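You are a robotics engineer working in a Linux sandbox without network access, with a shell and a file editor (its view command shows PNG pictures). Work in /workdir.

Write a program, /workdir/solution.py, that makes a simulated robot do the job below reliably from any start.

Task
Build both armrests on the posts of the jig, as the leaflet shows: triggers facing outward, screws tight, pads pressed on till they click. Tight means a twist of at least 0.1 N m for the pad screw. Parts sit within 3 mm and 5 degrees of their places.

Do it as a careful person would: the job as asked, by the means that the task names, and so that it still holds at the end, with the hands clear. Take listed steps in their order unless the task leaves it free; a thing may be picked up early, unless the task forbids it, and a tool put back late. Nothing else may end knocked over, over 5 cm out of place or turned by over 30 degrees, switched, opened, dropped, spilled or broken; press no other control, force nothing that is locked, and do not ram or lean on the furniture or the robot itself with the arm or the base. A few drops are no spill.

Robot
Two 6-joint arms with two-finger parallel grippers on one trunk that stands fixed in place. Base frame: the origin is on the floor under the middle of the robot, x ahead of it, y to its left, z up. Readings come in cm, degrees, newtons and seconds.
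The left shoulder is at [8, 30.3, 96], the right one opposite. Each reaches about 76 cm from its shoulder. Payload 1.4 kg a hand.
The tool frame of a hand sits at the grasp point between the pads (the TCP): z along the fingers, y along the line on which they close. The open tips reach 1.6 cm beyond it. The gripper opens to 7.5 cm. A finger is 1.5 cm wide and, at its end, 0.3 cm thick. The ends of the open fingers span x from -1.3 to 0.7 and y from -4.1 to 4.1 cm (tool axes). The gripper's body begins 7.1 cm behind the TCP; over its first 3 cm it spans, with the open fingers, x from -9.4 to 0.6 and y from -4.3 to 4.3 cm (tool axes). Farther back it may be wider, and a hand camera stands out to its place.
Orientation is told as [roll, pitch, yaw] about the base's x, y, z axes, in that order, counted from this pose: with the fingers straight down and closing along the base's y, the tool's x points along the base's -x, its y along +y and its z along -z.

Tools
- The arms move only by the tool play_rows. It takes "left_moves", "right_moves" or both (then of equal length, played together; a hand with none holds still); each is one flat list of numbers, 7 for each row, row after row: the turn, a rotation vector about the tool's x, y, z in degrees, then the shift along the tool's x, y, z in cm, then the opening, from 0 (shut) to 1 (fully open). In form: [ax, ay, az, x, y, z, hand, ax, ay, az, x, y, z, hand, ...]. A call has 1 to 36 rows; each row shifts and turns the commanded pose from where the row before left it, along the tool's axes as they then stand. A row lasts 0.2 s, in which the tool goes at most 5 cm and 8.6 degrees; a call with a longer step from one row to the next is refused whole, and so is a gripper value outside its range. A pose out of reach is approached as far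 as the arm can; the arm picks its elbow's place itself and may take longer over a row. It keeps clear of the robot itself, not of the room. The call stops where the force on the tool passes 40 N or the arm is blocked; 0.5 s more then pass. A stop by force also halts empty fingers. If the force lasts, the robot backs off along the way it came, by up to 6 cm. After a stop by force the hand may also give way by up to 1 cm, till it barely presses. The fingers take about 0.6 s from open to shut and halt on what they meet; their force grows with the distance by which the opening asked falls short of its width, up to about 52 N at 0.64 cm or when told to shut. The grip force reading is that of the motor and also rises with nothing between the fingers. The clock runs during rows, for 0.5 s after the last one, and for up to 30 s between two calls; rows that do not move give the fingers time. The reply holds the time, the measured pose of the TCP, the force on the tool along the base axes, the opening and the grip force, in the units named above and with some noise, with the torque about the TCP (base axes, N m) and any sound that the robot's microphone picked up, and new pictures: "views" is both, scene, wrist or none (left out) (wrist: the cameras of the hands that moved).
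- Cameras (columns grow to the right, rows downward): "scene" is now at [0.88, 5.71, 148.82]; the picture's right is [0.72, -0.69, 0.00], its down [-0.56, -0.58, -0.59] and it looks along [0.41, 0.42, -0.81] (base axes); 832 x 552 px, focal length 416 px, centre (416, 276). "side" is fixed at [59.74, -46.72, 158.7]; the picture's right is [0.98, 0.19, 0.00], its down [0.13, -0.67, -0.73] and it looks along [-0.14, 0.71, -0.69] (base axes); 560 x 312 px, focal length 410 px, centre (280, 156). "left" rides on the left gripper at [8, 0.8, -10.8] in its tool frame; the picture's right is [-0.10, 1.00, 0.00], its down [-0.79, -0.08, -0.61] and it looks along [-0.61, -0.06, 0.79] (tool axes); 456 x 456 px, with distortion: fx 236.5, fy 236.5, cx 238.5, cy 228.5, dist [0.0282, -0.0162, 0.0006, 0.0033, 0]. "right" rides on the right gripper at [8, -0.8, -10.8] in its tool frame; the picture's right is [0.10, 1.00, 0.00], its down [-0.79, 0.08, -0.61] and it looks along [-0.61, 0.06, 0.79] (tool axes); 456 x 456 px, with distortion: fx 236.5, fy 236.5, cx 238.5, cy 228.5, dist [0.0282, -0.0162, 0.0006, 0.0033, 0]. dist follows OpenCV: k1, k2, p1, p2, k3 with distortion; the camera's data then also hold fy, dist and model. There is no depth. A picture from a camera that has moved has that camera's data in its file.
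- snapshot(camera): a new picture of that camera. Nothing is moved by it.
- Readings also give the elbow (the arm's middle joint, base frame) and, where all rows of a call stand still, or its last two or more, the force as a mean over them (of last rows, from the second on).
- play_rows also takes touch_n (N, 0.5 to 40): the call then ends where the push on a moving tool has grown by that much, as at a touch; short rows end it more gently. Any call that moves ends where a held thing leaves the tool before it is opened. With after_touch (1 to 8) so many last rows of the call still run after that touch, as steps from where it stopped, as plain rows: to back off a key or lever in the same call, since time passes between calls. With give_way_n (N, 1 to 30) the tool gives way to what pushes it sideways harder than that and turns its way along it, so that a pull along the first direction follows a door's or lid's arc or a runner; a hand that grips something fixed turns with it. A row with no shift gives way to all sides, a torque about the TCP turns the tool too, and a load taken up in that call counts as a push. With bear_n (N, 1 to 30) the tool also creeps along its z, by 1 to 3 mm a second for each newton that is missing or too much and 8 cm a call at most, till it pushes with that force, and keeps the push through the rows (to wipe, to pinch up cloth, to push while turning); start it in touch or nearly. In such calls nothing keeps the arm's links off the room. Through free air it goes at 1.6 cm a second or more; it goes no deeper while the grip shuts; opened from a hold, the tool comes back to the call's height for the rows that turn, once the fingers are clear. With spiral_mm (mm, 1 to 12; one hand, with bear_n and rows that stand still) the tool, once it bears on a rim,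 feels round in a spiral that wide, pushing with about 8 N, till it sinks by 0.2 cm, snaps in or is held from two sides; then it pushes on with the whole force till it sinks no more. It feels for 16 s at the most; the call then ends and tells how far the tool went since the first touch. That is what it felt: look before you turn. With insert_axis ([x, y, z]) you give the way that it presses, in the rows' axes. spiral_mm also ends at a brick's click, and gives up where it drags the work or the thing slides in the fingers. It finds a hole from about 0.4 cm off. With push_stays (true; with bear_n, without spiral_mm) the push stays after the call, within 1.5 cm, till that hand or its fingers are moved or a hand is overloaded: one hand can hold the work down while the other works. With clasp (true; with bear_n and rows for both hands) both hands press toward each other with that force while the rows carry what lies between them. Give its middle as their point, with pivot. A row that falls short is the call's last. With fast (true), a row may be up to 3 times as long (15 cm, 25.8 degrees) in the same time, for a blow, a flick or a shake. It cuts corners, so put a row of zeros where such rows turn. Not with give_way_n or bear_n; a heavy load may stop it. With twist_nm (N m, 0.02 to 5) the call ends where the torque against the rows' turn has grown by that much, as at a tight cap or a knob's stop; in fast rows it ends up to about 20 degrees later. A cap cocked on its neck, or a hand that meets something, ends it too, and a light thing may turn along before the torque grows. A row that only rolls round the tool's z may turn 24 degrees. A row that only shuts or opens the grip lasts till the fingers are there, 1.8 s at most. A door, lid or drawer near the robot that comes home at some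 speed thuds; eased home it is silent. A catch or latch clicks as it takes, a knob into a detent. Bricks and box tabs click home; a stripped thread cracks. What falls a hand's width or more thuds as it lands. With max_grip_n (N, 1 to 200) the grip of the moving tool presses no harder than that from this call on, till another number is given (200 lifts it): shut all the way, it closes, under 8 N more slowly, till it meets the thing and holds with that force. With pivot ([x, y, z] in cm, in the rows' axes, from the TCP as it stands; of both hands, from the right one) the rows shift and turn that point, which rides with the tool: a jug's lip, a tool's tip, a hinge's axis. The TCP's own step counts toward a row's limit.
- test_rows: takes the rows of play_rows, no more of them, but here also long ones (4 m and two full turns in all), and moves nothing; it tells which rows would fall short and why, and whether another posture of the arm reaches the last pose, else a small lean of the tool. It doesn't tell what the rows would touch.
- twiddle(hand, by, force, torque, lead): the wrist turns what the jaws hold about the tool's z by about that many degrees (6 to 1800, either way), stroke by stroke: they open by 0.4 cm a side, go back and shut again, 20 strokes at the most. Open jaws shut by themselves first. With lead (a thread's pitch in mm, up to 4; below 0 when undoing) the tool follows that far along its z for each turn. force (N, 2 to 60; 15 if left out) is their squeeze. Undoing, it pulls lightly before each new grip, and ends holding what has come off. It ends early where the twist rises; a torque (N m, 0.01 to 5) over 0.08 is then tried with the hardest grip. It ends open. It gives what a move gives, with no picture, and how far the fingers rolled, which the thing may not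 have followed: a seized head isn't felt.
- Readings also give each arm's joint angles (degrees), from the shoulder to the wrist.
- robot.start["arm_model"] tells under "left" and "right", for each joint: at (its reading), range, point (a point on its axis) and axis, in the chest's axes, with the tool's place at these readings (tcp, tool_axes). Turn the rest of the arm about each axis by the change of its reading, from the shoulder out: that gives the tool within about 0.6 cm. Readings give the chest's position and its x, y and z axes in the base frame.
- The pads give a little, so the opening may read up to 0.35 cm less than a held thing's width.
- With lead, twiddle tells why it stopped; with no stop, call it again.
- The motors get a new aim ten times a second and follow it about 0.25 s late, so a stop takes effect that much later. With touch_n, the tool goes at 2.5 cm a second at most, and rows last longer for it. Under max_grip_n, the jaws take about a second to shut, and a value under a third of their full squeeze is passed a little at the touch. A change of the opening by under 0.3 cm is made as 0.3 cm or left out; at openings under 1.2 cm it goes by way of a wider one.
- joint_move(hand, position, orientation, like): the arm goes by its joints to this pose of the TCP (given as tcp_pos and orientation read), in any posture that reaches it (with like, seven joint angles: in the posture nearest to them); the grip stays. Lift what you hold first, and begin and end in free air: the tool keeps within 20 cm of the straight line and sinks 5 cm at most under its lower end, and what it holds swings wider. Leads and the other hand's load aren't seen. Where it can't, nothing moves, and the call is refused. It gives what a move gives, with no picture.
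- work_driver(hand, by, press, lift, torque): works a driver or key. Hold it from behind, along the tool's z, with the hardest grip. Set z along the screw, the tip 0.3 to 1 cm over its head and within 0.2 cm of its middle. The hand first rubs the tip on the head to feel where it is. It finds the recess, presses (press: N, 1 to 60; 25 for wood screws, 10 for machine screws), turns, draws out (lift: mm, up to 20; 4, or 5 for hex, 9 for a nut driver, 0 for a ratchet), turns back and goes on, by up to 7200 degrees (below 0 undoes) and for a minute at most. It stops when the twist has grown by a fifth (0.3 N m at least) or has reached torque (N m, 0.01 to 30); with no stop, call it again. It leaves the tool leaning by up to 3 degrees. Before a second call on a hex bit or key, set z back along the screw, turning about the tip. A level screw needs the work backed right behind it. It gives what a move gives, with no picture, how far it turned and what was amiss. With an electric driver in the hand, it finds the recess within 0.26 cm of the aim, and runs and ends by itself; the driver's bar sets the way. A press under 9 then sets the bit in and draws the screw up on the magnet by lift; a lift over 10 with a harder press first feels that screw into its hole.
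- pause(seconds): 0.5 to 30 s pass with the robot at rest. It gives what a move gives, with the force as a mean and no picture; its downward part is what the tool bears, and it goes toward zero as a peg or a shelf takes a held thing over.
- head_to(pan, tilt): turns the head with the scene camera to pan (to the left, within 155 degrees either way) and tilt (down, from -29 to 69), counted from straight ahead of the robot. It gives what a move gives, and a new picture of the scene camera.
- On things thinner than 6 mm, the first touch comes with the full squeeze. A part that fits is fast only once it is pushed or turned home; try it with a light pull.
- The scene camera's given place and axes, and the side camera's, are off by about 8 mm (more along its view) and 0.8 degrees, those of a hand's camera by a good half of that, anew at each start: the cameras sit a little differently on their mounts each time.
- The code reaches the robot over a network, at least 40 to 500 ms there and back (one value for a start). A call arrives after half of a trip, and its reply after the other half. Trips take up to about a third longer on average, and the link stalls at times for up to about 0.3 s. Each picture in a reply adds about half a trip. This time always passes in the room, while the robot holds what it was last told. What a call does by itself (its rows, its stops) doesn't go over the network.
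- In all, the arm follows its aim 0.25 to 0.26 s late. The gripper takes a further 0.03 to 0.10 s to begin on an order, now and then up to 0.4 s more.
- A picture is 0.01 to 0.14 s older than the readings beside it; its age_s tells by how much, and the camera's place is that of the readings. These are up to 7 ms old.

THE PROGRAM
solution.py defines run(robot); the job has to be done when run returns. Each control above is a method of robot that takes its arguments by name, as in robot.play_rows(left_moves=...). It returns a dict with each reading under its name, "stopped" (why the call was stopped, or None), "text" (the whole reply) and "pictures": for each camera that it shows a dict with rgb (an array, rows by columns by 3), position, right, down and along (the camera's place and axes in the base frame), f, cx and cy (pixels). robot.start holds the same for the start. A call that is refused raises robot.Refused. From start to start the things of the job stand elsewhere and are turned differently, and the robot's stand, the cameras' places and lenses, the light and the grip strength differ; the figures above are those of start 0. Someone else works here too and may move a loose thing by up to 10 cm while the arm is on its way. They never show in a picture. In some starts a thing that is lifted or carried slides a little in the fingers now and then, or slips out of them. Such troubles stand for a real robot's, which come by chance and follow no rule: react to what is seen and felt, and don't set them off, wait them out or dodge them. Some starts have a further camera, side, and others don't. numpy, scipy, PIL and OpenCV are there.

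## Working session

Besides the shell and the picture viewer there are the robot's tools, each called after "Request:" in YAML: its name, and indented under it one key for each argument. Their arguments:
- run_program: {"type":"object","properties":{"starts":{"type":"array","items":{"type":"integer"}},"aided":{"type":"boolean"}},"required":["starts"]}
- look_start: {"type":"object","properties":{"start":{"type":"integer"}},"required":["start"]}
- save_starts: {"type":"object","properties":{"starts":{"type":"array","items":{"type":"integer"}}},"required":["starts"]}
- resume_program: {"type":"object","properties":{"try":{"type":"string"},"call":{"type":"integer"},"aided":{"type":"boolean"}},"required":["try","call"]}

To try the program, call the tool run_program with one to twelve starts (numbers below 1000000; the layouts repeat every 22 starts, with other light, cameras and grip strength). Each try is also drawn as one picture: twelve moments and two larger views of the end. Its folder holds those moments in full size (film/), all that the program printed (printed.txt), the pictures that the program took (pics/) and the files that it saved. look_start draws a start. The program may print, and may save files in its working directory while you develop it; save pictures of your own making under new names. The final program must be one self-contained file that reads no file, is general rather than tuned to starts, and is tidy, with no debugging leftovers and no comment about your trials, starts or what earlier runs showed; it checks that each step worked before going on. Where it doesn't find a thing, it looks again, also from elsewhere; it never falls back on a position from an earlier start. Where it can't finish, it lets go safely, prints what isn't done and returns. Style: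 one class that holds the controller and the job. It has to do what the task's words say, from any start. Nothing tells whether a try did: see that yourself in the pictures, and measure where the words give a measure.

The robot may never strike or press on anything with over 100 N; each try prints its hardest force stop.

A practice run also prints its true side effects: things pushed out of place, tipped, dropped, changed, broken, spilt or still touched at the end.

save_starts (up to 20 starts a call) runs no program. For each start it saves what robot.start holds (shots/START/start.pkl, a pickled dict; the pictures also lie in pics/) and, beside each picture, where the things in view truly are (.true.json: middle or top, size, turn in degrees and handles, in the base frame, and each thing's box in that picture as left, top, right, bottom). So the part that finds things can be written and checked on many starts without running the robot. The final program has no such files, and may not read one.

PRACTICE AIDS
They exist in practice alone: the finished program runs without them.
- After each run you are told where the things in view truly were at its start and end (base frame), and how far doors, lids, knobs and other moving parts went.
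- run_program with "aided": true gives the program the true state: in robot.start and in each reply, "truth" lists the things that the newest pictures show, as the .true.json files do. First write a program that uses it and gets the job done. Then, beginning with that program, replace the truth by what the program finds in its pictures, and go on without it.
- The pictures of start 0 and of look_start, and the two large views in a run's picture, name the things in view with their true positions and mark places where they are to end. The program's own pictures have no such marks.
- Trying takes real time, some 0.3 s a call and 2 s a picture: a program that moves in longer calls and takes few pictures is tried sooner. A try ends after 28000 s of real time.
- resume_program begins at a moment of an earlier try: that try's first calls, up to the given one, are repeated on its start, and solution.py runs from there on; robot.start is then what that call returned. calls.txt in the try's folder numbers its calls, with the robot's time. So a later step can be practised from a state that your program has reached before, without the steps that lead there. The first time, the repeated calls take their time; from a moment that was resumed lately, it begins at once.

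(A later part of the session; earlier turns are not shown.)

```bash
cd /workdir; cat slips.py; grep -H "left the tool" runs/*/notes.txt | cut -c1-110; python3 sm.py 064 | cut -c1-700
```

```text
from off2 import *
from multiprocessing import Pool
def one(run):
    try: L=pickle.load(open(run+'/log.pkl','rb'))
    except Exception: return []
    out=[]
    for i in range(2,len(L)):
        c,k,d,st=L[i];s=d.get('stopped') or ''
        if 'left the tool' in s:
            h='left' if 'left hand' in s else 'right';held=L[i-1][3].get(h,{}).get('held') or st[h]['held']
            j=i-1
            while j>0 and not ('max_grip_n' in L[j][1]): j-=1
            if 'max_grip_n' in k: j=i
            p,p0=np.array(d[h+'_tcp_pos']),np.array(L[j][2].get(h+'_tcp_pos',[0,0,0]))
            out.append('%s %s +%dcalls t=%.1f moved %.0f z=%.0f'%(run[5:].replace('_start','_'),held,i-j,d['time_s']-L[j][2].get('time_s',0),norm(p-p0),p[2]))
    return out
if __name__=='__main__':
    runs=[r for r in sorted(glob.glob('runs/0[4-9]*')) if int(r[5:8])>=int(sys.argv[1])]
    print(len(runs),' | '.join(sum(Pool(4).map(one,runs),[])))
runs/053_start7/notes.txt:382 !! stopped stopped in row 15 (left hand): the held thing left the tool; the comm
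runs/053_start7/notes.txt:382 TROUBLE the left arm was stopped: stopped in row 15 (left hand): the held thing 
runs/054_start9/notes.txt:92 !! stopped stopped in row 5 (left hand): the held thing left the tool; the comman
runs/056_start12/notes.txt:97 !! stopped stopped in row 5 (right hand): the held thing left the tool; the comm
runs/056_start14/notes.txt:49 !! stopped stopped in row 2 (left hand): the held thing left the tool; the comma
runs/060_start12/notes.txt:564 !! stopped stopped in row 8 (right hand): the held thing left the tool; the com
runs/060_start14/notes.txt:47 !! stopped stopped in row 1 (left hand): the held thing left the tool; the comma
runs/060_start18/notes.txt:378 !! stopped stopped in row 6 (left hand): the held thing left the tool; the comm
runs/060_start7/notes.txt:133 !! stopped stopped in row 6 (right hand): the held thing left the tool; the comm
runs/060_start7/notes.txt:386 !! stopped stopped in row 4 (right hand): the held thing left the tool; the comm
runs/060_start7/notes.txt:844 !! stopped stopped in row 7 (left hand): the held thing left the tool; the comma
runs/063_start19/notes.txt:739 !! stopped stopped in row 5 (right hand): the held thing left the tool; the com
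runs/064_start28/notes.txt:41 !! stopped stopped in row 2 (left hand): the held thing left the tool; the comma
runs/064_start28/notes.txt:375 !! stopped stopped in row 5 (left hand): the held thing left the tool; the comm
runs/064_start35/notes.txt:375 !! stopped stopped in row 29 (right hand): the held thing left the tool; the co
runs/064_start43/notes.txt:73 !! stopped stopped in row 4 (left hand): the held thing left the tool; the comma
runs/065_start1/notes.txt:767 !! stopped stopped in row 2 (left hand): the held thing left the tool; the comma
runs/065_start10/notes.txt:723 !! stopped stopped in row 3 (right hand): the held thing left the tool; the com
runs/065_start19/notes.txt:518 !! stopped stopped in row 3 (right hand): the held thing left the tool; the com
runs/065_start20/notes.txt:226 !! stopped stopped in row 2 (right hand): the held thing left the tool; the com
runs/065_start20/notes.txt:856 !! stopped stopped in row 6 (left hand): the held thing left the tool; the comm
runs/065_start8/notes.txt:284 !! stopped stopped in row 3 (right hand): the held thing left the tool; the comm
runs/065_start8/notes.txt:832 !! stopped stopped in row 3 (left hand): the held thing left the tool; the comma
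064_23: inv43 coR1/28 co> coR1/28 trR1/30 tr> trL3/52 spR1/22 spL1/26 plL1/33(@314 0.73 0.06 -0.01) plR1/32 scR1/30 scL1/25(@407 0.68 0.23 0.64) sc>~ 
   !!417 the screw is not in the fingers
   sc>~ sc> scL1/34(@494 0.62 0.25 0.62) r scL1/38 T1 T1 T1 T1 paL1/25 snap@752 paR1/25 snap@793 DONE @796 t=2163 real=2372 cpu=215
064_24: inv34 coL1/27 coR2/41 trR2/28 tr> trL1/29 spR1/21(@208 0.96 0.13 0.01) r r r r spL2/45 plL1/41 plR1/32 r scL1/39 sc> sc>~ stop@394(6 (right hand): the arm was blocked (hand on something ) 
   !!394 the right arm was stopped: stopped in row 6 (right hand): the arm was blocked (hand on som
   sc> scR1/33 sc> N@454 N@457 scR1/36 scL1/29 stop@629(1 (right hand): the arm was blocked; the commanded pose) stop@672(1 (right hand): the arm was blocked; the commanded pose) 
   !!693 a screw does not come tight
   stop@823(1 (right hand): the arm was blocked; the commanded pose) stop@886(1 (right hand): the arm was blocked; the commanded pose) stop@887(2 (right hand): the arm was blocked; the commanded pose) 
   !!902 a screw does not come tight
   stop@999(1 (right hand): the arm was blocked; the commanded pose) stop@1000(2 (right hand): the arm was blocked; the commanded pose) stop@1003(1 (right hand): the arm was blocked; the commanded pose) stop@1006(1 (right hand): the arm was blocked; the commanded pose) stop@1043(1 (right hand): the arm was blocked; the commanded pose) stop@1048(1 (right hand): the arm was blocked; the commanded pose) stop@1087(1 (right hand): the arm was blocked; the commanded pose) 
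   !!1108 a screw does not come tight
   stop@1202(1 (right hand): the arm was blocked; the commanded pose) stop@1203(2 (right hand): the arm was blocked; the commanded pose) stop@1212(1 (right hand): the arm was blocked; the commanded pose) stop@1297(1 (right hand): the arm was blocked; the commanded pose) stop@1300(1 (right hand): the arm was blocked; the commanded pose) stop@1372(1 (right hand): the arm was blocked; the commanded pose) stop@1373(2 (right hand): the arm was blocked; the commanded pose) 
   !!1388 a screw does not come tight
   stop@1503(1 (right hand): the arm was blocked; the commanded pose) stop@1504(2 (right hand): the arm was blocked; the commanded pose) HALTED @1528 t=3847 real=4505 cpu=350
064_25: inv36 G tr>~ coL1/30 co> coL1/28 trL1/25 trL2/45 spL1/25 spL1/39(@273 0.96 0.15 0.05) plL1/35 plL1/26 sc> scL1/36(@392 0.76 0.30 0.61) scL1/42 sc>~ scL1/32(@494 0.69 0.34 0.85) scL1/29 T1 T1 T1 T1 paL1/27(@708 0.93 0.26 0.16) snap@718 paL2/45(@767 0.98 0.23 0.19) snap@780 DONE @783 t=2190 real=2347 cpu=169
064_27: inv32 G sc> co> coR1/25 coR1/35 tr>~ trR4/75 trL3/71 spL1/28 spR1/24 plL1/37 plR1/35 scR1/33 scL1/35 sc> r scL1/48 r r r scL2/73 T1 T1 T1 T1 paL1/26(@843 0.90 0.30 0.17) snap@847 paR1/30 snap@898 DONE @901 t=2143 real=2417 cpu=218
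064_28: inv35 G sc>~ stop@41(2 (left hand): the held thing left the tool; the comman) 
   !!42 the screw is not in the fingers
   N@42 coL2/32 co> 
   !!144 the left arm was stopped: out of reach
   coL1/29 trL3/62 tr> trR1/28 spL1/32 spL1/29 stop@375(5 (left hand): the held thing left the tool; the comman) 
   !!375 the plate is not in the fingers
   plR1/31 plL1/35 r r scL1/32(@480 0.74 0.22 0.73) r scR1/29 sc> 
   !!529 no grasp brings the screw to its place
   scR1/32 
   !!568 no grasp brings the screw to its place
   
   !!573 no grasp brings the screw to its place
   sc>~ 
   !!579 the screw is no longer where it was
   
   !!601 no grasp brings the screw to its place
   HALTED @601 t=1991 real=1843 cpu=262
064_30: inv35 coL1/41 coL1/35 tr> trR2/47 trL4/66 spL1/30 spR1/32 plL1/27(@345 0.87 0.13 -0.07) plR1/33 scL1/27 r scL1/27(@438 0.71 0.26 0.65) sc> r scL1/25(@483 0.79 0.26 0.65) scR1/34 stop@556(1 (right hand): the arm was blocked; the commanded pose) T1 T1 T1 T1 paL1/28(@718 0.99 0.30 0.10) snap@727 paR1/27(@758 0.96 0.26 0.11) snap@764 DONE @767 t=1891 real=2030 cpu=175
064_31: inv79 coR1/27 co>~ coL1/33 trR2/44 trL1/26 spR1/22(@259 0.89 0.12 0.08) spL1/34 plL1/30(@327 0.81 0.12 -0.01) pl> tip@339 plR1/30 sc> sc>~ scL1/35 sc>~ scR1/35 r scR1/23 sc> scR1/36 stop@623(1 (right hand): the arm was blocked; the commanded pose) T1 T1 T1 T1 paL1/27(@777 0.90 0.21 0.15) stop@784(6 (right hand): the arm was blocked (hand on something ) stop@787(6 (right hand): the arm was blocked (hand on something ) stop@790(6 (right hand): the arm was blocked (hand on something ) paR1/27 snap@833 DONE @836 t=2430 real=2565 cpu=227
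064_33: inv35 G sc> co> coR1/27 co> 
   !!117 the column is not in the fingers
   
   !!245 no column was found
   
   !!364 no column was found
   
   !!409 the left arm was stopped: out of reach
   
   !!554 no column was found
   
   !!658 no column was found
   
   !!776 no column was found
   
   !!882 no column was found
   HALTED @882 t=4846 real=3518 cpu=463
064_35: inv39 G sc> co> coL1/28 coR1/33 trL1/29 trL1/28 spL1/25 spR1/36 pl> tip@273 plR1/23 plL1/25 scL1/28 sc> stop@375(29 (right hand): the held thing left the tool; the comm) 
   !!375 the screw is not in the fingers
   scL1/24(@404 0.64 0.34 0.86) scL1/39(@446 0.60 0.22 0.65) scR1/43 stop@531(1 (right hand): the arm was blocked; the commanded pose) stop@532(2 (right hand): the arm was blocked; the commanded pose) T2 stop@561(1 (right hand): the arm was blocked; the commanded pose) T1 stop@586(1 (right hand): the arm was blocked; the commanded pose) T1 T1 paL1/27 snap@690 paR1/27(@721 0.97 0.25 0.14) snap@737 DONE @741 t=2022 real=2208 cpu=192
064_38: inv36 coL2/35 co>~ 
   !!76 the column is no longer where it was
   co>~ N@95 coL1/25 tr> 
   !!137 the trigger is not in the fingers
   trR3/48 
   !!191 no grasp brings the trigger to its place
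   
   !!194 no grasp brings the trigger to its place
   
   !!197 no grasp brings the trigger to its place
   
   !!200 no grasp brings the trigger to its place
   
   !!203 no grasp brings the trigger to its place
   
   !!206 no grasp brings the trigger to its place
   HALTED @206 t=808 real=727 cpu=117
064_40: inv65 G sc>~ coL1/27 co> coL1/29 tr>~ trL3/48 tr> trL1/34 r spL1/35 spL1/28 plL1/37 pl>~ 
   !!397 the plate is not in the fingers
   plL3/63 
   !!467 no grasp brings the screw to its place
   sc> sc>~ 
   !!487 the screw is no longer where it was
   N@490 sc>~ 
   !!504 the screw is not in the fingers
   
   !!559 no grasp brings the screw to its place
   scL1/44 scL1/38 
   !!691 no grasp brings the screw to its place
   
   !!736 no grasp brings the screw to its place
   
   !!741 no grasp brings the screw to its place
   HALTED @741 t=2590 real=2246 cpu=347
064_43: inv35 G sc>~ G sc> stop@73(4 (left hand): the held thing left the tool; the comman) 
   !!73 the column is not in the fingers
   coL1/38 coL1/29 trL2/32 tr> trL1/29 spL1/26 spL1/47 plL1/34 plL1/45(@386 0.93 0.14 0.00) sc> sc> r scL1/31(@450 0.81 0.23 0.68) scL1/35 scL1/36(@527 0.69 0.21 0.70) scL1/48 T1 T1 T1 T1 paL1/30 snap@776 paR1/28(@808 0.31 0.35 0.57) paR0/31(@811 0.46 0.23 0.72) paR0/34(@814 0.50 0.10 0.81) 
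   !!816 the pad is no longer where it was
   N@876 
   !!924 no pad was found
   
   !!1043 no pad was found
   N@1045 N@1057 
   !!1165 no pad was found
   HALTED @1254 t=5030 real=4505 cpu=512
```

```bash
cd /workdir; cat src/b3_vision.py
```

```text
# ---------------------------------------------------------------- fitting models to pictures

def body(kind, pose, parent=None, sigma=None):
    """Something with a pose, given in its parent's frame; sigma says how far a fit may shift and turn it."""
    return Record(kind=kind, pose=pose, usual=pose, parent=parent, sigma=sigma, step=np.zeros(6), loose=False, sure=False, tries=0)


def world(item):
    pose = item.pose @ from_step(item.step) if item.step.any() else item.pose
    return pose if item.parent is None else world(item.parent) @ pose


def lineage(item):
    return [] if item is None else [item] + lineage(item.parent)


def finger_bodies(hand, opening):
    return [body(kind, np.diag([1, side, 1, 1]) @ shift(y=opening / 2), hand) for kind in ('finger', 'finger base') for side in (1, -1)]


def picture_pose(picture):
    u, _, vt = np.linalg.svd(np.array([picture['right'], picture['down'], picture['along']], float).T)
    pose = shift(*picture['position'])
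    pose[:3, :3] = u @ vt
    return pose


def against_mat(rgb):
    """Logarithms of red by green, blue by green and green, counted from the colour of the mat."""
    red, green, blue = np.moveaxis(np.log(rgb + 8), 2, 0)
    colour = np.dstack([red - green, blue - green, green])
    some = colour[::4, ::4].reshape(-1, 3)
    some = some[(abs(some - [-0.21, -0.12, 5]) < [0.14, 0.17, 0.9]).all(1)]
    if len(some) < 50:
        return colour - np.float32([-0.17, -0.15, 5])
    return colour - np.median(some[abs(some[:, 0] - np.percentile(some[:, 0], 35)) < 0.03], axis=0)


def make_view(picture, camera, robot_parts):
    rgb = cv2.GaussianBlur(picture['rgb'].astype(np.float32), (0, 0), 0.6)
    grey = rgb.mean(2, keepdims=True)
    tint = (rgb[..., 0] - rgb[..., 1]) / (rgb[..., 0] + rgb[..., 1] + 25)
    return Record(rgb=rgb, image=2.5 * (rgb - grey) + 0.58 * grey, tint=tint, colour=against_mat(rgb),
                  camera=camera, robot_parts=robot_parts,
                  focal=np.array([picture['f'], picture.get('fy', picture['f'])]),
                  centre=np.array([picture['cx'], picture['cy']]), dist=np.array(picture.get('dist', np.zeros(5))))


def distort(view, xy):
    k, x, y = view.dist, xy[..., 0], xy[..., 1]
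    r = np.minimum(x * x + y * y, 2.5)
    gain = 1 + r * (k[0] + r * (k[1] + r * k[4]))
    return np.stack([x * gain + 2 * k[2] * x * y + k[3] * (r + 2 * x * x), y * gain + k[2] * (r + 2 * y * y) + 2 * k[3] * x * y], -1)


def pixels(view, points):
    """Pixels of points that are given in the camera's frame."""
    return distort(view, points[..., :2] / np.maximum(points[..., 2:], 1e-3)) * view.focal + view.centre


def project(view, points):
    return pixels(view, apply(inv(world(view.camera)), points))


def on_plane(view, uv, height):
    """Where the rays through pixels meet a level plane."""
    xy = seen = (np.asarray(uv, float) - view.centre) / view.focal
    for _ in range(4):
        xy = xy + seen - distort(view, xy)
    eye = world(view.camera)
    rays = xy @ eye[:3, :2].T + eye[:3, 2]
    return eye[:3, 3] + rays * (height - eye[2, 3]) / np.minimum(rays[..., 2:], -1e-3)


def hidden(points, eye, blockers):
    """Which points a solid piece hides from the eye; blockers are pairs of a body and a margin."""
    blocked = np.zeros(len(points), bool)
    for item, margin in blockers:
        frame = inv(world(item))
        start = apply(frame, points)
        ray = apply(frame, eye) - start
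        length = norm(ray)
        ray /= length[:, None]
        for part in MODELS[item.kind]:
            if part.planes is not None:
                along = np.clip(((part.centre - start) * ray).sum(1), 0, length)
                near = np.nonzero(~blocked & (norm(start + ray * along[:, None] - part.centre) < part.radius + 0.3))[0]
                if len(near):
                    rate = ray[near] @ part.planes[:, :3].T + 1e-9
                    meet = (margin - part.planes[:, 3] - start[near] @ part.planes[:, :3].T) / rate
                    enter = np.where(rate < 0, meet, 0).max(1)
                    leave = np.where(rate > 0, meet, np.inf).min(1)
                    blocked[near] = (leave > np.maximum(enter, 0.1)) & (enter < length[near])
    return blocked


def outline_points(view, item, others):
    """Points along the visible outlines of a body's pieces, with the outward normals in the picture."""
    eye, pose = world(view.camera), world(item)
    local = inv(eye) @ pose
    points, normals, sources, shadows = [np.zeros((0, 3))], [np.zeros((0, 2))], [np.zeros((0, 4))], []
    for index, part in enumerate(MODELS[item.kind]):
        corners = apply(local, part.points)
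        if not part.outline or corners[:, 2].min() < 1.5:
            continue
        flat_corners = corners[:, :2] / corners[:, 2:] * view.focal
        ring = cv2.convexHull(flat_corners.astype(np.float32), returnPoints=False)[:, 0]
        ring = np.r_[ring, ring[0]]
        sides = np.diff(flat_corners[ring], axis=0)
        if part.outline == 'rim':
            shadows.append((index, flat_corners[ring[:-1]], unit(sides)[:, ::-1] * [1, -1]))
        ends = np.r_[0, np.cumsum(norm(sides))]
        if ends[-1] < 12:
            continue
        count = int(np.clip(ends[-1] / 3, 8, 6 * np.sqrt(ends[-1])))
        at = (np.arange(count) + 0.5) * ends[-1] / count
        before, k, after = (np.searchsorted(ends, (at + d) % ends[-1], 'right') - 1 for d in (-1.2, 0, 1.2))
        smooth = (unit(sides[before]) * unit(sides[after])).sum(1) > 0.55
        share = ((at - ends[k]) / (ends[k + 1] - ends[k]))[:, None]
        points.append((part.points[ring[k]] * (1 - share) + part.points[ring[k + 1]] * share)[smooth])
        normals.append((unit(sides[k])[:, ::-1] * [1, -1])[smooth])
        sources.append(np.c_[np.full(count, index), ring[k], ring[k + 1], share][smooth])
    points, normals, sources = map(np.vstack, (points, normals, sources))
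    seen = apply(local, points)
    uv = pixels(view, seen)
    keep = (uv > 2).all(1) & (uv < np.array(view.rgb.shape[1::-1]) - 3).all(1)
    outside = seen[:, :2] / seen[:, 2:] * view.focal + normals
    for _, corners, outward in shadows:
        keep &= ~np.isin(sources[:, 0], [index for index, *_ in shadows]) | (((outside[:, None] - corners) * outward).sum(2).max(1) > 0)
    blockers = [(other, -0.04) for other in others] + [(part, -0.04 if part is item else 0.1) for part in view.robot_parts]
    keep[keep] = ~hidden(apply(pose, points[keep]), eye[:3, 3], blockers)
    return points[keep], normals[keep], uv[keep], sources[keep]


def edge_profiles(image, uv, normals, reach):
    """Edge strength along each normal, in steps of half a pixel from -reach to reach."""
    offsets = np.arange(-2 * reach - 1, 2 * reach + 2) / 2
    lines = uv[:, None] + normals[:, None] * offsets[:, None]
    across = normals[:, None, ::-1] * [1, -1]
    colours = sum(cv2.remap(image, (lines + side * across).astype(np.float32), None, cv2.INTER_LINEAR,
                            borderMode=cv2.BORDER_REPLICATE) for side in (-0.8, 0, 0.8)) / 3
    change = colours[:, 2:] - colours[:, :-2]
    return 4 * abs(change) if image.ndim == 2 else norm(change) / (colours.mean((1, 2))[:, None] + 30)


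def edge_strength(view, item, uv, normals, reach):
    """Shiny things go by their tint where they lie on the mat, and elsewhere by their outermost edge."""
    if item.kind not in SHINY:
        return edge_profiles(view.image, uv, normals, reach)
    if world(item)[2, 3] < TABLE + 0.62 and item.loose:
        return edge_profiles(view.tint, uv, normals, reach)
    wide = edge_profiles(view.image, uv, normals, reach + 3)
    peaks = np.where((wide >= np.roll(wide, 1, 1)) & (wide >= np.roll(wide, -1, 1)), wide, 0)
    outer = np.max([np.roll(peaks, -k, 1) for k in range(3, 7)], 0)
    return (wide * np.where(outer > np.maximum(0.05, 0.3 * wide), 0.15, 1))[:, 6:-6]


def find_edges(view, item, uv, normals, reach, slide):
    """Offsets along the normals to the nearest clear edges, and their weights. Slide lets the outline move as a whole first."""
    strength = edge_strength(view, item, uv, normals, reach + slide)
    offsets = np.arange(strength.shape[1]) / 2 - reach - slide
    clear = np.minimum(strength, 0.08 + 0.15 * strength)
    rows, expected = np.arange(len(uv)), np.zeros(len(uv))
    if slide:
        moves = np.array([m for m in itertools.product(np.arange(-slide, slide + 0.5), repeat=2) if np.hypot(*m) <= slide])
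        scores = clear[rows, np.rint(2 * (moves @ normals.T + reach + slide)).astype(int)].mean(1)
        expected = normals @ moves[(scores * (1 - 0.1 * norm(moves) / slide)).argmax()]
    peak = (strength[:, 1:-1] >= strength[:, :-2]) & (strength[:, 1:-1] >= strength[:, 2:])
    distance = (offsets[1:-1] - expected[:, None]) / reach
    score = peak * clear[:, 1:-1] * np.exp(-1.4 * distance ** 2) * (abs(distance) <= 1)
    k = score.argmax(1) + 1
    a, b, c = strength[rows, k - 1], strength[rows, k], strength[rows, k + 1]
    found = offsets[k] + 0.5 * np.clip((a - c) / (2 * (a - 2 * b + c) - 1e-9), -0.5, 0.5)
    return found, np.where(score.max(1) > 0, np.clip((b - 0.02) / 0.08, 0, 1), 0)


def edge_slopes(view, spots, normals):
    """For points on an outline, how many pixels it moves along its normal for each cm that the point moves."""
    eye = world(view.camera)
    seen = apply(inv(eye), spots)
    return np.c_[normals, -(normals * seen[:, :2]).sum(1) / seen[:, 2]] * view.focal[0] / seen[:, 2:] @ eye[:3, :3].T


def information(view, item, others):
    """How well a view tells the shifts and turns of a body, along the body's own axes."""
    points, normals, _, _ = outline_points(view, item, others)
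    slopes = edge_slopes(view, apply(world(item), points), normals) @ world(item)[:3, :3]
    jacobian = np.c_[slopes, np.radians(np.cross(points, slopes))]
    jacobian -= jacobian.sum(0) / (len(points) + 6)
    return jacobian.T @ jacobian / (0.4 + len(points) / 100)


def step_slopes(view, item, points, normals, free):
    """For points on a body's outline, how many pixels it moves along its normal with each step of the free bodies."""
    spots = apply(world(item), points)
    slope, columns = edge_slopes(view, spots, normals), [np.zeros((len(spots), 0))]
    for b in free:
        sign, frame = (b in lineage(item)) - (b in lineage(view.camera)), world(b)
        columns += [sign * slope @ frame[:3, :3], sign * np.radians(np.cross(spots - frame[:3, 3], slope)) @ frame[:3, :3]]
    return np.hstack(columns)


def search(sightings, others, free, spread=2.0, reach=16, count=120):
    """Let the outlines snap to edges from many first guesses at the free bodies' steps, and keep the best outcome."""
    sigma, slopes, profiles, shares = np.concatenate([b.sigma for b in free]), [], [], []
    for view, item in sightings:
        points, normals, uv, _ = outline_points(view, item, others)
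        if len(uv):
            slopes.append(step_slopes(view, item, points, normals, free) * sigma)
            profiles.append(edge_strength(view, item, uv, normals, reach))
            shares.append(np.full(len(uv), 1 / np.sqrt(1 + len(uv) / 50)))
    if not slopes:
        return
    slopes, strength, shares = np.vstack(slopes), np.vstack(profiles), np.concatenate(shares)
    peaks = (strength >= np.roll(strength, 1, 1)) * (strength >= np.roll(strength, -1, 1)) * np.clip((strength - 0.02) / 0.08, 0, 0.85 + strength)
    offsets, rows = np.arange(strength.shape[1]) / 2 - reach, np.arange(len(slopes))
    steps = np.random.default_rng(0).normal(size=(count, len(sigma))) * np.linspace(0, 1.5 * spread, count)[:, None]
    for width in (5, 4, 3, 2, 2, 1.5, 1.5):
        lures = peaks[:, None] * np.float32(np.exp(-1.4 * ((offsets - offsets[:, None]) / width) ** 2))
        at = np.rint(2 * (steps @ slopes.T + reach)).astype(int).clip(0, len(offsets) - 1)
        found, weights = offsets[lures.argmax(2)[rows, at]], lures.max(2)[rows, at] * shares
        scores = weights.sum(1) - 5 * np.log(1 + (steps ** 2).sum(1) / 5)
        weighted = slopes.T * weights[:, None]
        steps = np.linalg.solve(weighted @ slopes + np.eye(len(sigma)) / spread, weighted @ found[..., None])[..., 0]
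    for b, step in zip(free, (steps[scores.argmax()] * sigma).reshape(-1, 6)):
        b.step = b.step + step


def fit(sightings, others, reaches=(4, 3, 2, 2), slide=0):
    """Move the free bodies till the outlines of each (view, body) pair lie on edges. Leaves each one's covariance.

    Returns for each pair how many outline points are in view and the share of them that lies on an edge."""
    free = []
    for view, item in sightings:
        free += [b for b in lineage(view.camera) + lineage(item) if b.sigma is not None and b not in free]
    prior = np.concatenate([np.broadcast_to(b.sigma, 6) for b in free] + [np.zeros(0)]) ** -2.0
    for stage, reach in enumerate(reaches):
        measured = []
        for view, item in sightings:
            points, normals, uv, _ = outline_points(view, item, others)
            found, weights = find_edges(view, item, uv, normals, reach, slide * (stage == 0)) if len(uv) else (np.zeros(0),) * 2
            measured.append((points, normals, (uv * normals).sum(1) + found, weights))
        for repeat in range(3):
            normal_matrix = np.diag(prior)
            pull = prior * np.concatenate([b.step for b in free] + [np.zeros(0)])
            results = []
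            for (view, item), (points, normals, targets, weights) in zip(sightings, measured):
                miss = (project(view, apply(world(item), points)) * normals).sum(1) - targets
                jacobian = step_slopes(view, item, points, normals, free)
                scale = 0.25 * reach + (slide if stage == repeat == 0 else 0)
                w = weights / (1 + (miss / scale) ** 2) / 0.6 ** 2
                # Blur and glare widen or narrow a whole outline a little; that says nothing of its distance.
                swell = w @ jacobian / (w.sum() + 0.25 ** -2)
                normal_matrix += jacobian.T @ (jacobian * w[:, None]) - np.outer(w @ jacobian, swell)
                pull += jacobian.T @ (w * miss) - swell * (w @ miss)
                results.append((len(miss), ((abs(miss) < 1) * (weights > 0.15)).sum() / max(len(miss), 1)))
            covariance = np.linalg.inv(normal_matrix)
            for k, (b, change) in enumerate(zip(free, (covariance @ pull).reshape(-1, 6))):
                b.step = b.step - change
                b.covariance = covariance[6 * k:6 * k + 6, 6 * k:6 * k + 6]
    return np.array(results)


def overall(results):
    """Of the outline points of several sightings together, the share that lies on edges."""
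    return results[:, 0] @ results[:, 1] / max(results[:, 0].sum(), 1)


def accept(item):
    """Take a fitted step over into a body's pose."""
    item.pose, item.step = item.pose @ from_step(item.step), np.zeros(6)
```

```bash
cd /workdir; python3 slips.py 53; grep -h "is not in the fingers" runs/0[56]*/notes.txt | grep -v screw | wc -l; df -h /workdir | tail -1; python3 -c "import mujoco" 2>&1 | tail -1
```

```text
63 053_7 plate +6calls t=23.0 moved 36 z=80 | 054_9 column +1calls t=1.7 moved 4 z=86 | 056_12 column +1calls t=1.6 moved 4 z=86 | 056_14 None +0calls t=0.0 moved 0 z=76 | 060_12 screw +2calls t=5.8 moved 10 z=81 | 060_14 None +0calls t=0.0 moved 0 z=76 | 060_18 plate +2calls t=6.1 moved 23 z=94 | 060_7 column +1calls t=2.2 moved 4 z=86 | 060_7 plate +2calls t=5.4 moved 18 z=90 | 060_7 pad +1calls t=2.6 moved 4 z=80 | 063_19 screw +160calls t=253.0 moved 27 z=91 | 064_28 None +0calls t=0.0 moved 0 z=76 | 064_28 plate +2calls t=6.0 moved 19 z=91 | 064_35 screw +2calls t=10.6 moved 46 z=79 | 064_43 column +2calls t=5.3 moved 9 z=89 | 065_1 None +0calls t=0.0 moved 0 z=76 | 065_10 screw +1calls t=1.4 moved 2 z=78 | 065_19 None +0calls t=0.0 moved 0 z=77 | 065_20 screw +1calls t=1.0 moved 2 z=79 | 065_20 screw +3calls t=10.4 moved 24 z=76 | 065_8 None +0calls t=0.0 moved 0 z=76 | 065_8 None +0calls t=0.0 moved 0 z=76
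15
/dev/vda        252G   41G   41G  51% /
```

```bash
cd /workdir; for r in 054_start9 056_start12 060_start7 060_start18; do echo == $r; grep -A12 "left the tool; the comm" runs/$r/notes.txt | grep -E "TROUBLE|truth|MOVE|stock" | cut -c1-170 | head -9; done
```

```text
== 054_start9
92 TROUBLE the column is not in the fingers as it should be
94 stock [57 -7.93] [('pad', 49, 37, 0.78), ('pad', 49, -42, 0.77), ('col', 30, 2, 0.63), ('pla', 50, 19, 0.69), ('pla', 59, -33, 0.82), ('tri', 39, 3, 0.77), ('tri', 43,
94   truth col(60.6 -15.0 81.7 y-90 t0)
95 stock [30 1.68] [('col', 30, 2, 0.75), ('tri', 38, 4, 0.82)]
95 MOVE column [30 1.80] left 2.77 (1, 'column') False [34 13 140 -4.17 50 -46] [36 54 64 20 115 26]
== 056_start12
97 TROUBLE the column is not in the fingers
97   truth 
99 stock [55 -13] [('pad', 58, 21, 0.73), ('pad', 50, -51, 0.69), ('col', 41, 1, 0.65), ('col', 40, -27, 0.61), ('pla', 58, 11, 0.77), ('pla', 55, -37, 0.79), ('tri', 29,
100 stock [41 1.24] [('col', 41, 1, 0.7)]
100 MOVE column [41 1.40] right 0.68 (-1, 'column') False [38 31 106 12 84 -9.20] [11 43 78 28 96 10]
== 060_start7
133 TROUBLE the column is not in the fingers
133   truth col(55.6 -15.0 81.7 y-90 t0)
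135 stock [52 -7.58] [('pad', 52, 37, 0.81), ('pad', 57, -45, 0.54), ('pad', 17, -26, 0.45), ('col', 29, 2, 0.57), ('col', 16, 30, 0.41), ('pla', 57, 20, 0.77), ('pla', 5
136 stock [46 0.67] [('tri', 34, 3, 0.51), ('spr', 46, 1, 0.75)]
138 stock [78 -50] []
140 stock [57 11] [('pla', 57, 20, 0.71), ('spr', 56, 12, 0.8)]
141 stock [57 20] [('pla', 57, 20, 0.79), ('spr', 56, 12, 0.8)]
143 stock [55 -33] [('pad', 56, -45, 0.54), ('pla', 55, -33, 0.82)]
143   truth col(55.6 -15.0 81.7 y-90 t0)
== 060_start18
378 TROUBLE the plate is not in the fingers
378   truth col(53.5 32.2 81.7 y-45 t0) tri(42.5 43.1 85.1 y135 t0) spr(43.4 42.1 85.8 y152 t0) col(43.5 42.1 81.7 y135 t0) tri(54.4 31.3 85.1 y-45 t0)
380 stock [44 34] [('pad', 64, 0, 0.62), ('pla', 39, 49, 0.77), ('pla', 68, 18, 0.55), ('scr', 20, 34, 0.58), ('scr', 34, 48, 0.3), ('scr', 70, 29, 0.47), ('scr', 52, 6, 
380   truth col(53.5 32.2 81.7 y-45 t0) tri(42.5 43.1 85.1 y135 t0) spr(43.4 42.1 85.8 y152 t0) col(43.5 42.1 81.7 y135 t0) tri(54.4 31.3 85.1 y-45 t0)
382 stock [68 18] []
383 stock [68 18] [('pla', 68, 18, 0.73)]
383 MOVE plate [68 18] left 7.09 None True [16 67 61 12 111 23] [45 30 138 -32 100 10]
```

```bash
cd /workdir; cat > t_tum.py <<'E'
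from devb import *
top=[inv(shift(0,0,7.2))],[np.array([1.9,4.8,1.2])]
for z in (1.5,2,2.6,3):
  for deep in (0,0.5):
    T=np.array([shift(0,0,z)@rot(Y,-t)@FINGERS_DOWN@shift(-0.1,0,-1.5+deep) for t in range(-180,180,4)])
    g=box_gap(place_beads(T,hand_beads(5.7)),*top)
    ok=np.arange(-180,180,4)[g>0.25];k=np.nonzero(np.diff(ok)>4)[0]
    print(z,deep,ok[0],ok[k],ok[k+1],ok[-1])
E
python3 t_tum.py
```

```text
1.5 0 -180 [-36] [72] 176
1.5 0.5 -180 [-36] [72] 176
2 0 -180 [-40] [76] 176
2 0.5 -180 [-40] [80] 176
2.6 0 -180 [-40] [80] 176
2.6 0.5 -180 [-44] [88] 176
3 0 -180 [-48] [84] 176
3 0.5 -180 [-44] [92] 176
```

```bash
cd /workdir; python3 - <<'E'
from ed import *
sub('b1_shapes.py','''    'pad': [(np.eye(4), 180)],
}
''','''    'pad': [(np.eye(4), 180)],
}

# The ways in which a part can lie once it has fallen over.
FALLEN = {
    'column': [(shift(-4.5, 0, 1.5) @ rot(Y, 86.3), 360), (shift(0, 4.6, 2.22) @ rot(X, 68.2), 360), (shift(z=8.4) @ rot(Y, 180), 180)],
    'spring': [(shift(-0.9, 0, 0.59) @ rot(Y, 90), 180)],
}


def has_fallen(thing):
    return thing.kind in FALLEN and thing.pose[2, 2] < 0.7


def righted(thing):
    """The poses over a spot in which to let go of a fallen part, so that it is a step nearer to standing."""
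    if thing.kind == 'spring':
        return [shift(z=0.15) @ rot(Y, lean) for lean in (-14, 14)]
    return [FALLEN['column'][0][0] if thing.pose[2, 2] < -0.5 else np.eye(4)]
''')
sub('b1_shapes.py','''

def twisted_grasps(thing):''','''

def side_grasps(heights, depth, width, tilts):
    """Grasps that reach so deep beyond a part's upright axis."""
    return [grasp(shift(z=z) @ rot(Z, h) @ rot(Y, -t) @ FINGERS_DOWN @ shift(-0.1, 0, depth - 1.5), width)
            for z in heights for h in (0, 180) for t in tilts]


# Grasps for turning a fallen part back onto its feet.
TURNING_GRASPS = {
    'column': side_grasps([2], 0.4, 4.78, range(-260, -39, 5)) + side_grasps([3], 0.4, 4.78, range(-56, -43, 3)) + ROUGH_GRASPS['column'],
    'spring': side_grasps([0.9, 1.2], 0.05, 1.2, range(-180, 180, 4)),
}


def twisted_grasps(thing):''')
sub('b4_detect.py','def detect(view, kind, known, centre, reach, count, rests=1):\n    """The likeliest poses of a kind of part on the table near a place, as (score, pose), best first."""',
 'def detect(view, kind, known, centre, reach, count, rests):\n    """The likeliest poses of a kind of part on the table near a place, in one of some rests, as (score, pose), best first."""')
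sub('b4_detect.py','for rest, period in RESTS[kind][:rests] for','for rest, period in rests for')
sub('d_look.py','4 + 4 * (kind in SHINY), 9):','4 + 4 * (kind in SHINY), self.rests(kind)):')
sub('f_job.py','int(kind in SHINY), 9)]','int(kind in SHINY), RESTS[kind])]')
sub('d_look.py','''    def forget(self, thing):''','''    def rests(self, kind):
        """The ways in which parts of a kind may lie by now."""
        return RESTS[kind] + FALLEN.get(kind, []) * (kind in self.mislaid)

    def forget(self, thing):''')
sub('d_look.py','''            self.last_seen, self.counted = thing.pose[:3, 3], False
''','''            self.last_seen, self.counted = thing.pose[:3, 3], False
            self.mislaid.add(thing.kind)
''')
sub('c_motion.py','''        self.driver, self.counted, self.setbacks, self.last_seen = None, False, 0, np.zeros(3)
''','''        self.driver, self.counted, self.setbacks, self.last_seen, self.mislaid = None, False, 0, np.zeros(3), set()
''')
between('e_plan.py','    def staging_poses','        yaws =','''    def staging_poses(self, thing, rest=None):
        """Poses on free parts of the table where a thing can be put down to be gripped anew."""
        rest = RESTS[thing.kind][0][0] if rest is None else rest
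''')
between('e_plan.py','    def choose_move',None,'''    def choose_move(self, thing, seats, direct=True):
        """The first carry of the cheapest way to one of the seats, or for a fallen part onto its feet.

        Returns the arm, the grasp, and the seat or a pose on the table; None if no grasp serves."""
        grasps, arms, rest = GRASPS[thing.kind], list(self.arms.values()), None
        targets, rise = [seat.host.pose @ seat.offset for seat in seats], PARTS[thing.kind].entry + 1.5
        if has_fallen(thing):
            grasps = [grasp for grasp in TURNING_GRASPS[thing.kind] if abs(thing.pose[2] @ grasp.pose[:, 1]) < 0.1]
            targets, rise = [pose for rest in righted(thing) for pose in self.staging_poses(thing, rest)], 3.5
            rest, seats, direct = shift(*-top_of(thing)[:2], -TABLE) @ thing.pose, [], True
        pairs = list(itertools.product(arms, grasps))

        def table(poses, *rise):
            return np.hstack([self.put_costs(arm, thing, poses, grasps, *rise) for arm in arms])

        picks, puts = self.pick_costs(thing, grasps).ravel(), 2 * table(targets, rise, True)
        picks += self.random.uniform(0, min(0.6 * self.setbacks, 2), len(picks))
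        options = picks + puts + (0 if direct else np.inf)
        if not options.min() < puts.min() + 3:
            stages = self.staging_poses(thing, rest)
            staged = table(stages, 3.5)
            again = staged + [grasp.cost for _, grasp in pairs]
            onward = (again + puts.min(0)).min(1)
            onward = np.minimum(onward, 3 + (again + (staged + onward[:, None]).min(0)).min(1))
            if picks.min() > 1.2 and not has_fallen(thing):
                rough = list(twisted_grasps(thing))
                costs = self.pick_costs(thing, rough)
                best = [np.unravel_index(k, costs.shape) for k in np.argsort(costs.ravel())[:12]]
                pairs += [(arms[a], rough[g]) for a, g in best]
                picks = np.r_[picks, [costs[at] + 0.5 for at in best]]
                staged = np.hstack([staged] + [self.put_costs(arms[a], thing, stages, [rough[g]], 3.5) for a, g in best])
                options = np.pad(options, ((0, 0), (0, len(best))), constant_values=np.inf)
            options = np.vstack([options, picks + staged + onward[:, None] + 3])
            targets += list(stages)
        if not np.isfinite(options.min()):
            return None
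        row, column = np.unravel_index(options.argmin(), options.shape)
        return Record(arm=pairs[column][0], grasp=pairs[column][1], target=targets[row],
                      seat=seats[row] if row < len(seats) else None, cost=options.min())

    def ease_of_pick(self, thing):
        """The cost of the best grasp that gets a part off the table."""
        return self.pick_costs(thing, TURNING_GRASPS[thing.kind] if has_fallen(thing) else list(twisted_grasps(thing))).min()

    def choose_stroke(self, thing):
        """How to rake a part that no grasp gets at into the open: arm, first tool pose, way and downward force."""
        pose, boxes, strokes = thing.pose, self.obstacles([thing]), []
        spheres = place_beads(pose, box_beads(BOXES[thing.kind]))
        for heading, length in itertools.product(yaw_of(self.jig.pose) + np.arange(0, 360, 15), (4, 6.5, 9)):
            along = rot(Z, heading)[:3, 0]
            gaps = box_gap(spheres + np.outer(np.linspace(0, length, 10), [*along, 0])[:, None], *boxes)
            if gaps.min() > min(gaps[0], 0.5) - 0.1:
                thing.pose = shift(*length * along) @ pose
                cost = self.ease_of_pick(thing) + 0.15 * length + self.random.uniform(0, 0.3 * thing.tries)
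                thing.pose = pose
                if thing.kind in DRAGGED:
                    strokes += [(cost, spot, length * along, 5) for spot in apply(pose, DRAGGED[thing.kind])]
                else:
                    middle = top_of(thing)
                    back = ((middle - spheres[spheres[:, 2] < TABLE + 1.5, :3]) @ along).max() + 0.7
                    strokes.append((cost, np.r_[(middle - back * along)[:2], TABLE + 0.35], (length + 1) * along, 0))
        found = []
        for cost, spot, way, force in sorted(strokes, key=first)[:60]:
            if np.isfinite(cost) and len(found) < 6:
                for arm in self.arms.values():
                    gap, tool = self.poke(arm, thing, spot, way, force)
                    found += [(cost - 3 * gap, arm, tool, way, force)] * int(gap > 0.25)
        if not found:
            raise Trouble('no hand gets at the %s' % thing.kind)
        return min(found, key=first)[1:]

    def poke(self, arm, thing, spot, way, pressing):
        """The pose in which the shut fingertips come down on a spot and go along a way with the most room; returns the room too."""
        outward = np.degrees(np.arctan2(spot[1] - 30 * arm.side, spot[0] - 6))
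        angles = self.random.uniform([outward - 70, 0, -130], [outward + 70, 80, 130], (6000, 3))
        for spread in (8, 5, 3, 2, 1):
            tools = rot(Z, angles[:, 0]) @ rot(Y, -angles[:, 1]) @ FINGERS_DOWN @ rot(Z, angles[:, 2]) @ shift(*np.negative(FINGER_ENDS))
            tools = shift(*spot[:2], spot[2] - apply(tools, hand_beads(0)[:2 * len(FINGER), :3])[..., 2].min(-1)) @ tools
            q = inverse(arm, shift(*np.array([[0, 0, 3], [0, 0, 0], way / 2, way, way + [0, 0, 3]]).T) @ tools[:, None])
            room = joint_room(q).min(1)
            chosen = np.nonzero(room > 0)[0][:300]
            if not len(chosen):
                return 0, None
            gaps = partial(self.clearance, arm, opening=0, table=False, partner=False, spare=0.4)
            gap = np.min([gaps(q[chosen, k], ignore=[thing] * bool(pressing or k > 1)) for k in range(5)], 0)
            merits = np.minimum(gap, 1) + 0.02 * np.minimum(room[chosen], 10) - 0.002 * angles[chosen, 1]
            best = chosen[np.argsort(-merits)[:15]]
            angles = np.vstack([angles[best], self.random.normal(angles[best], spread, (12, len(best), 3)).reshape(-1, 3)])
        return min(gap[merits.argmax()], 1), tools[best[0]]
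''')
sub('b1_shapes.py','''DRIVER_STOWED =''','''# Points on which the fingers press to drag a large part.
DRAGGED = {'pad': [[0, y, PAD_HEIGHT] for y in (-7.5, 0, 7.5)], 'plate': [[0, y, 0.2] for y in (-5.5, 5.5)]}
DRIVER_STOWED =''')
sub('f_job.py','''        arm.held.pose, arm.held.distance = pose, np.inf
        self.release(arm, [0, 0, 3.5])
''','''        arm.held.pose, arm.held.distance = pose, np.inf
        overhung = arm.held.kind == 'column' and pose[2, 2] > 0.7 and goal[2, 3] < TABLE + 6
        self.release(arm, -4.5 * unit(goal[:3, 2] * [1, 1, 0]) + [0, 0, 0.5] if overhung else [0, 0, 3.5])

    def rake(self, thing):
        """Push or drag a part into the open with shut fingers."""
        arm, tool, way, force = self.choose_stroke(thing)
        self.note('RAKE', thing.kind, arm.name, apply(tool, FINGER_ENDS), way, force, inverse(arm, tool))
        push = (FINGER_ENDS, [0, 0, -force])
        self.park(self.other(arm))
        self.jaws(arm, 0, 20)
        self.travel(arm, shift(z=3) @ tool)
        self.line(arm, shift(z=0.6) @ tool)
        self.settle(arm, shift(z=0.4 * bool(force)) @ tool, FINGER_ENDS, -0.1, 0.1, 0.12, 5)
        self.line(arm, tool, learn=0, push=push)
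        self.line(arm, shift(*way) @ tool, step=0.4, learn=0, push=push)
        self.note('raked', apply(self.tool(arm), FINGER_ENDS))
        self.line(arm, shift(*way + [0, 0, 3]) @ tool, learn=0)
        thing.pose, thing.distance = shift(*way / 2) @ thing.pose, np.inf
        self.look_at(thing)
''')
between('g_main.py','    def gather','    def carry','''    def gather(self, step):
        """Bring one of those parts of later steps into the open that the growing armrests would put out of reach; returns whether there was one."""
        for thing in [thing for thing in self.things if thing.loose and thing.sure and thing.tries < 5]:
            before = STEPS[:STEPS.index(thing.kind)]
            if step in before and norm(thing.pose[:2, 3] - self.jig.pose[:2, 3]) < 28:
                present = self.things
                self.things = [other for other in present if not (other.loose and other.kind in before)] + [
                    part for post in self.posts for kind, part in post.plan.items() if kind in before]
                later = self.ease_of_pick(thing)
                self.things = present
                if later > 1.3 and later >= self.ease_of_pick(thing) + 0.3:
                    self.note('GATHER', thing.kind, thing.pose[:2, 3], later)
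                    self.carry(*self.look_at(thing), False)
                    return True
        return False

''')
sub('g_main.py','''        self.gather(kind)
        self.carry(*self.find(kind))''','''        if not self.gather(kind):
            self.carry(*self.find(kind))''')
sub('g_main.py','''direct and not end)
''','''direct and not end)
        if move is None:
            self.rake(thing)
            return
''')
sub('../sim.py','''    def put_down''','''    def rake(s,t):
        arm,tool,way,f=s.choose_stroke(t);s.story.append('RAKE%s %s %s %s'%(arm.name[0],fmt(apply(tool,FINGER_ENDS)),fmt(way),fmt(inverse(arm,tool))));t.pose=shift(*way)@t.pose
    def put_down''')
sub('../devb.py',"vars(s).setdefault('last_seen',np.zeros(3))","vars(s).setdefault('last_seen',np.zeros(3));vars(s).setdefault('mislaid',set())")
E
cat > t_r.py <<'E'
from sim import *
t0=time.time()
D=setup(4);t=body('screw',flat(68,8.5,30)@RESTS['screw'][0][0]);t.loose=t.sure=True;t.score=1;D.things.append(t)
for k in range(3): D.mount('column')
print(D.story,time.time()-t0)
D=setup(0);D.things=[x for x in D.things if not x.loose or x.kind=='pad'];t=max(D.loose('pad'),key=lambda t:t.pose[0,3])
for k in range(2): D.carry(None,t)
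print(D.story,time.time()-t0)
E
python3 t_r.py
```

```text
Traceback (most recent call last):
  File "/workdir/t_r.py", line 4, in <module>
    for k in range(3): D.mount('column')
                       ~~~~~~~^^^^^^^^^^
  File "/tmp/SRC.py", line 2379, in mount
    if not self.gather(kind):
           ~~~~~~~~~~~^^^^^^
  File "/tmp/SRC.py", line 2332, in gather
    self.carry(*self.look_at(thing), False)
    ~~~~~~~~~~^^^^^^^^^^^^^^^^^^^^^^^^^^^^^
  File "/tmp/SRC.py", line 2344, in carry
    self.rake(thing)
    ~~~~~~~~~^^^^^^^
  File "/workdir/sim.py", line 22, in rake
    arm,tool,way,f=s.choose_stroke(t);s.story.append('RAKE%s %s %s %s'%(arm.name[0],fmt(apply(tool,FINGER_ENDS)),fmt(way),fmt(inverse(arm,tool))));t.pose=shift(*way)@t.pose
                   ~~~~~~~~~~~~~~~^^^
  File "/tmp/SRC.py", line 1749, in choose_stroke
    raise Trouble('no hand gets at the %s' % thing.kind)
devb.Trouble: no hand gets at the screw
```

```bash
cd /workdir; cat > t_r2.py <<'E'
from sim import *
D=setup(4);t=body('screw',flat(68,8.5,30)@RESTS['screw'][0][0]);t.loose=t.sure=True;t.score=1;D.things.append(t)
for L in (4,6.5,9,11):
    p=t.pose;t.pose=shift(y=L)@p;print(L,D.ease_of_pick(t));t.pose=p
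for spot in ([68,6.9,74.35],[68.3,6.9,74.35],[68.3,6.9,74.55],[68.6,6.9,74.55],[68.3,7.3,74.55]):
  for press in (0,1):
    g,T=D.poke(D.arms['left'],t,np.array(spot),np.array([0,8.,0]),press);print(spot,press,g,T is not None and inverse(D.arms['left'],T))
E
python3 t_r2.py
```

```text
4 inf
6.5 inf
9 0.6052268931561713
11 0.5737034959899632
[68, 6.9, 74.35] 0 -0.023684915354010627 [11.55 81.24 36.67 28.55 70.77 91.38]
[68, 6.9, 74.35] 1 -0.004162611306185227 [11.33 82.25 34.72 30.18 69.81 93.15]
[68.3, 6.9, 74.35] 0 0.04114128439071463 [11.69 81.54 36.12 27.53 71.58 87.79]
[68.3, 6.9, 74.35] 1 0.15902427448807613 [10.94 83.14 33.89 28.84 68.42 91.64]
[68.3, 6.9, 74.55] 0 0.16058048090515323 [11.28 82.33 34.54 28.31 69.83 87.33]
[68.3, 6.9, 74.55] 1 0.2637921962327637 [10.85 81.66 37.12 25.76 68.01 89.75]
[68.6, 6.9, 74.55] 0 0.12891114570429352 [11.71 81.14 37.19 18.91 68.31 50.32]
[68.6, 6.9, 74.55] 1 0.33027971911988707 [10.43 83.09 35.3  23.6  66.2  81.34]
[68.3, 7.3, 74.55] 0 0.07843486040654851 [11.38 80.3  38.16 28.27 71.63 96.22]
[68.3, 7.3, 74.55] 1 0.2937214127634737 [10.96 81.38 36.46 28.16 69.96 91.71]
```

```bash
cd /workdir; python3 - <<'E'
from ed import *
between('e_plan.py','    def poke',None,'''    def poke(self, arm, thing, spot, way, pressing):
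        """The pose in which the shut fingertips come down on a spot and go along a way with the most room; returns the room too."""
        outward = np.degrees(np.arctan2(spot[1] - 30 * arm.side, spot[0] - 6))
        lowest, highest = np.array([[outward - 70, 0, -130, -0.35], [outward + 70, 80, 130, 0.35]])
        guesses = self.random.uniform(lowest, highest, (6000, 4))
        for spread in (0.06, 0.04, 0.03, 0.02, 0.01, 0.01):
            heading, tilt, roll, aside = guesses.T
            tools = rot(Z, heading) @ rot(Y, -tilt) @ FINGERS_DOWN @ rot(Z, roll) @ shift(*np.negative(FINGER_ENDS))
            spots = spot + np.outer(aside, np.cross(unit(way), [0, 0, 1]))
            spots[:, 2] -= apply(tools, hand_beads(0)[:2 * len(FINGER), :3])[..., 2].min(-1)
            tools = shift(*spots.T) @ tools
            q = inverse(arm, shift(*np.array([[0, 0, 3], [0, 0, 0], way / 2, way, way + [0, 0, 3]]).T) @ tools[:, None])
            room = joint_room(q).min(1)
            chosen = np.nonzero(room > 0)[0][:300]
            if not len(chosen):
                return 0, None
            gaps = partial(self.clearance, arm, opening=0, table=False, partner=False, spare=0.4)
            gap = np.min([gaps(q[chosen, k], ignore=[thing] * bool(pressing or k > 1)) for k in range(5)], 0)
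            merits = np.minimum(gap, 1) + 0.01 * np.minimum(room[chosen], 10) - 0.002 * tilt[chosen] - 0.1 * abs(aside[chosen])
            best = guesses[chosen[np.argsort(-merits)[:10]]]
            guesses = np.vstack([best, *self.random.normal(best, spread * (highest - lowest), (15, *best.shape))]).clip(lowest, highest)
        return min(gap[merits.argmax()], 1), tools[chosen[merits.argmax()]]
''')
sub('e_plan.py','.max() + 0.7\n','.max() + 0.9\n')
sub('e_plan.py','TABLE + 0.35], (length + 1) * along','TABLE + 0.4], (length + 0.5) * along')
sub('e_plan.py','int(gap > 0.25)','int(gap > 0.03)')
sub('e_plan.py','(4, 6.5, 9)','(4, 6, 8, 10)')
E
python3 t_r.py
```

```text
['G', 'RAKEl [68 6.85 75] [0.00 10 0.00] [11 83 33 29 69 86]', 'coL=1.3', 'coR~6.8'] 48.69011569023132Traceback (most recent call last):
  File "/workdir/t_r.py", line 7, in <module>
    for k in range(2): D.carry(None,t)
                       ~~~~~~~^^^^^^^^
  File "/tmp/SRC.py", line 2348, in carry
    self.rake(thing)
    ~~~~~~~~~^^^^^^^
  File "/workdir/sim.py", line 22, in rake
    arm,tool,way,f=s.choose_stroke(t);s.story.append('RAKE%s %s %s %s'%(arm.name[0],fmt(apply(tool,FINGER_ENDS)),fmt(way),fmt(inverse(arm,tool))));t.pose=shift(*way)@t.pose
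                   ~~~~~~~~~~~~~~~^^^
  File "/tmp/SRC.py", line 1749, in choose_stroke
    raise Trouble('no hand gets at the %s' % thing.kind)
devb.Trouble: no hand gets at the pad
```

```bash
cd /workdir; cat > t_r2.py <<'E'
from sim import *
D=setup(0);D.things=[x for x in D.things if not x.loose or x.kind=='pad'];t=max(D.loose('pad'),key=lambda t:t.pose[0,3])
pk=D.poke
def poke(arm,th,spot,way,f):
    r=pk(arm,th,spot,way,f)
    if arm.name=='left' and spot[0]<77: print(spot,way,r[0])
    return r
D.poke=poke
print(box_gap(place_beads(t.pose,box_beads(BOXES['pad'])),*D.obstacles([t])))
for h in (148,170,190):
  for L in (4,7,10):
    p=t.pose;t.pose=shift(*L*rot(Z,h)[:3,0])@p;print(h,L,D.ease_of_pick(t));t.pose=p
try: print(D.choose_stroke(t)[1:])
except Trouble: pass
print(D.holder.pose[:3,3])
E
python3 t_r2.py
```

```text
3.3524660686429755
148 4 inf
148 7 inf
148 10 4.944201460903265
170 4 inf
170 7 inf
170 10 inf
190 4 inf
190 7 inf
190 10 inf
[69.85 36.2  74.  ]
```

```bash
cd /workdir; python3 - <<'E'
from ed import *
between('e_plan.py','    def choose_stroke','        found = []','''    def choose_stroke(self, thing):
        """How to rake a part that no grasp gets at into the open: arm, first tool pose, way and downward force."""
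        pose, middle, boxes, strokes = thing.pose, top_of(thing), self.obstacles([thing]), []
        spheres = place_beads(pose, box_beads(BOXES[thing.kind]))
        for heading, length in itertools.product(yaw_of(self.jig.pose) + np.arange(0, 360, 15), (4, 7, 10, 13)):
            along = rot(Z, heading)[:3, 0]
            ways = np.outer(np.linspace(0, length, 14), along)
            back = ((middle - spheres[spheres[:, 2] < TABLE + 1.5, :3]) @ along).max() + 0.9
            force = 5 * (thing.kind in DRAGGED)
            for spot in apply(pose, DRAGGED[thing.kind]) if force else [np.r_[(middle - back * along)[:2], TABLE + 0.4]]:
                # Dragged by one end, a part trails behind the fingers.
                trails = (2 * (spot - middle) + ways) @ [1, 1j, 0]
                turns = np.angle(trails / trails[0], deg=True) if force else np.zeros(len(ways))
                moves = shift(*(spot + ways).T) @ rot(Z, turns) @ shift(*-spot)
                gaps = box_gap(place_beads(moves, spheres), *boxes)
                if gaps.min() > min(gaps[0], 0.5) - 0.1 and np.hypot(spot[0] - 6, abs(spot[1]) - 30) < 76:
                    thing.pose = moves[-1] @ pose
                    cost = self.ease_of_pick(thing) + 0.15 * length + self.random.uniform(0, 0.3 * thing.tries)
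                    strokes.append((cost, spot, ways[-1] + 0.5 * along, force))
                    thing.pose = pose
''')
sub('b1_shapes.py','for y in (-7.5, 0, 7.5)]','for y in (-8, -4, 4, 8)]')
E
python3 t_r.py
```

```text
['G', 'RAKEl [68 6.85 75] [0.00 10 0.00] [11 82 35 28 70 87]', 'coL=1.3', 'coR~6.8'] 47.54591369628906
['RAKEl [77 11 77] [-7.42 7.42 0.00] [14 84 34 11 101 105]', 'paL~9.9'] 71.34358358383179
```

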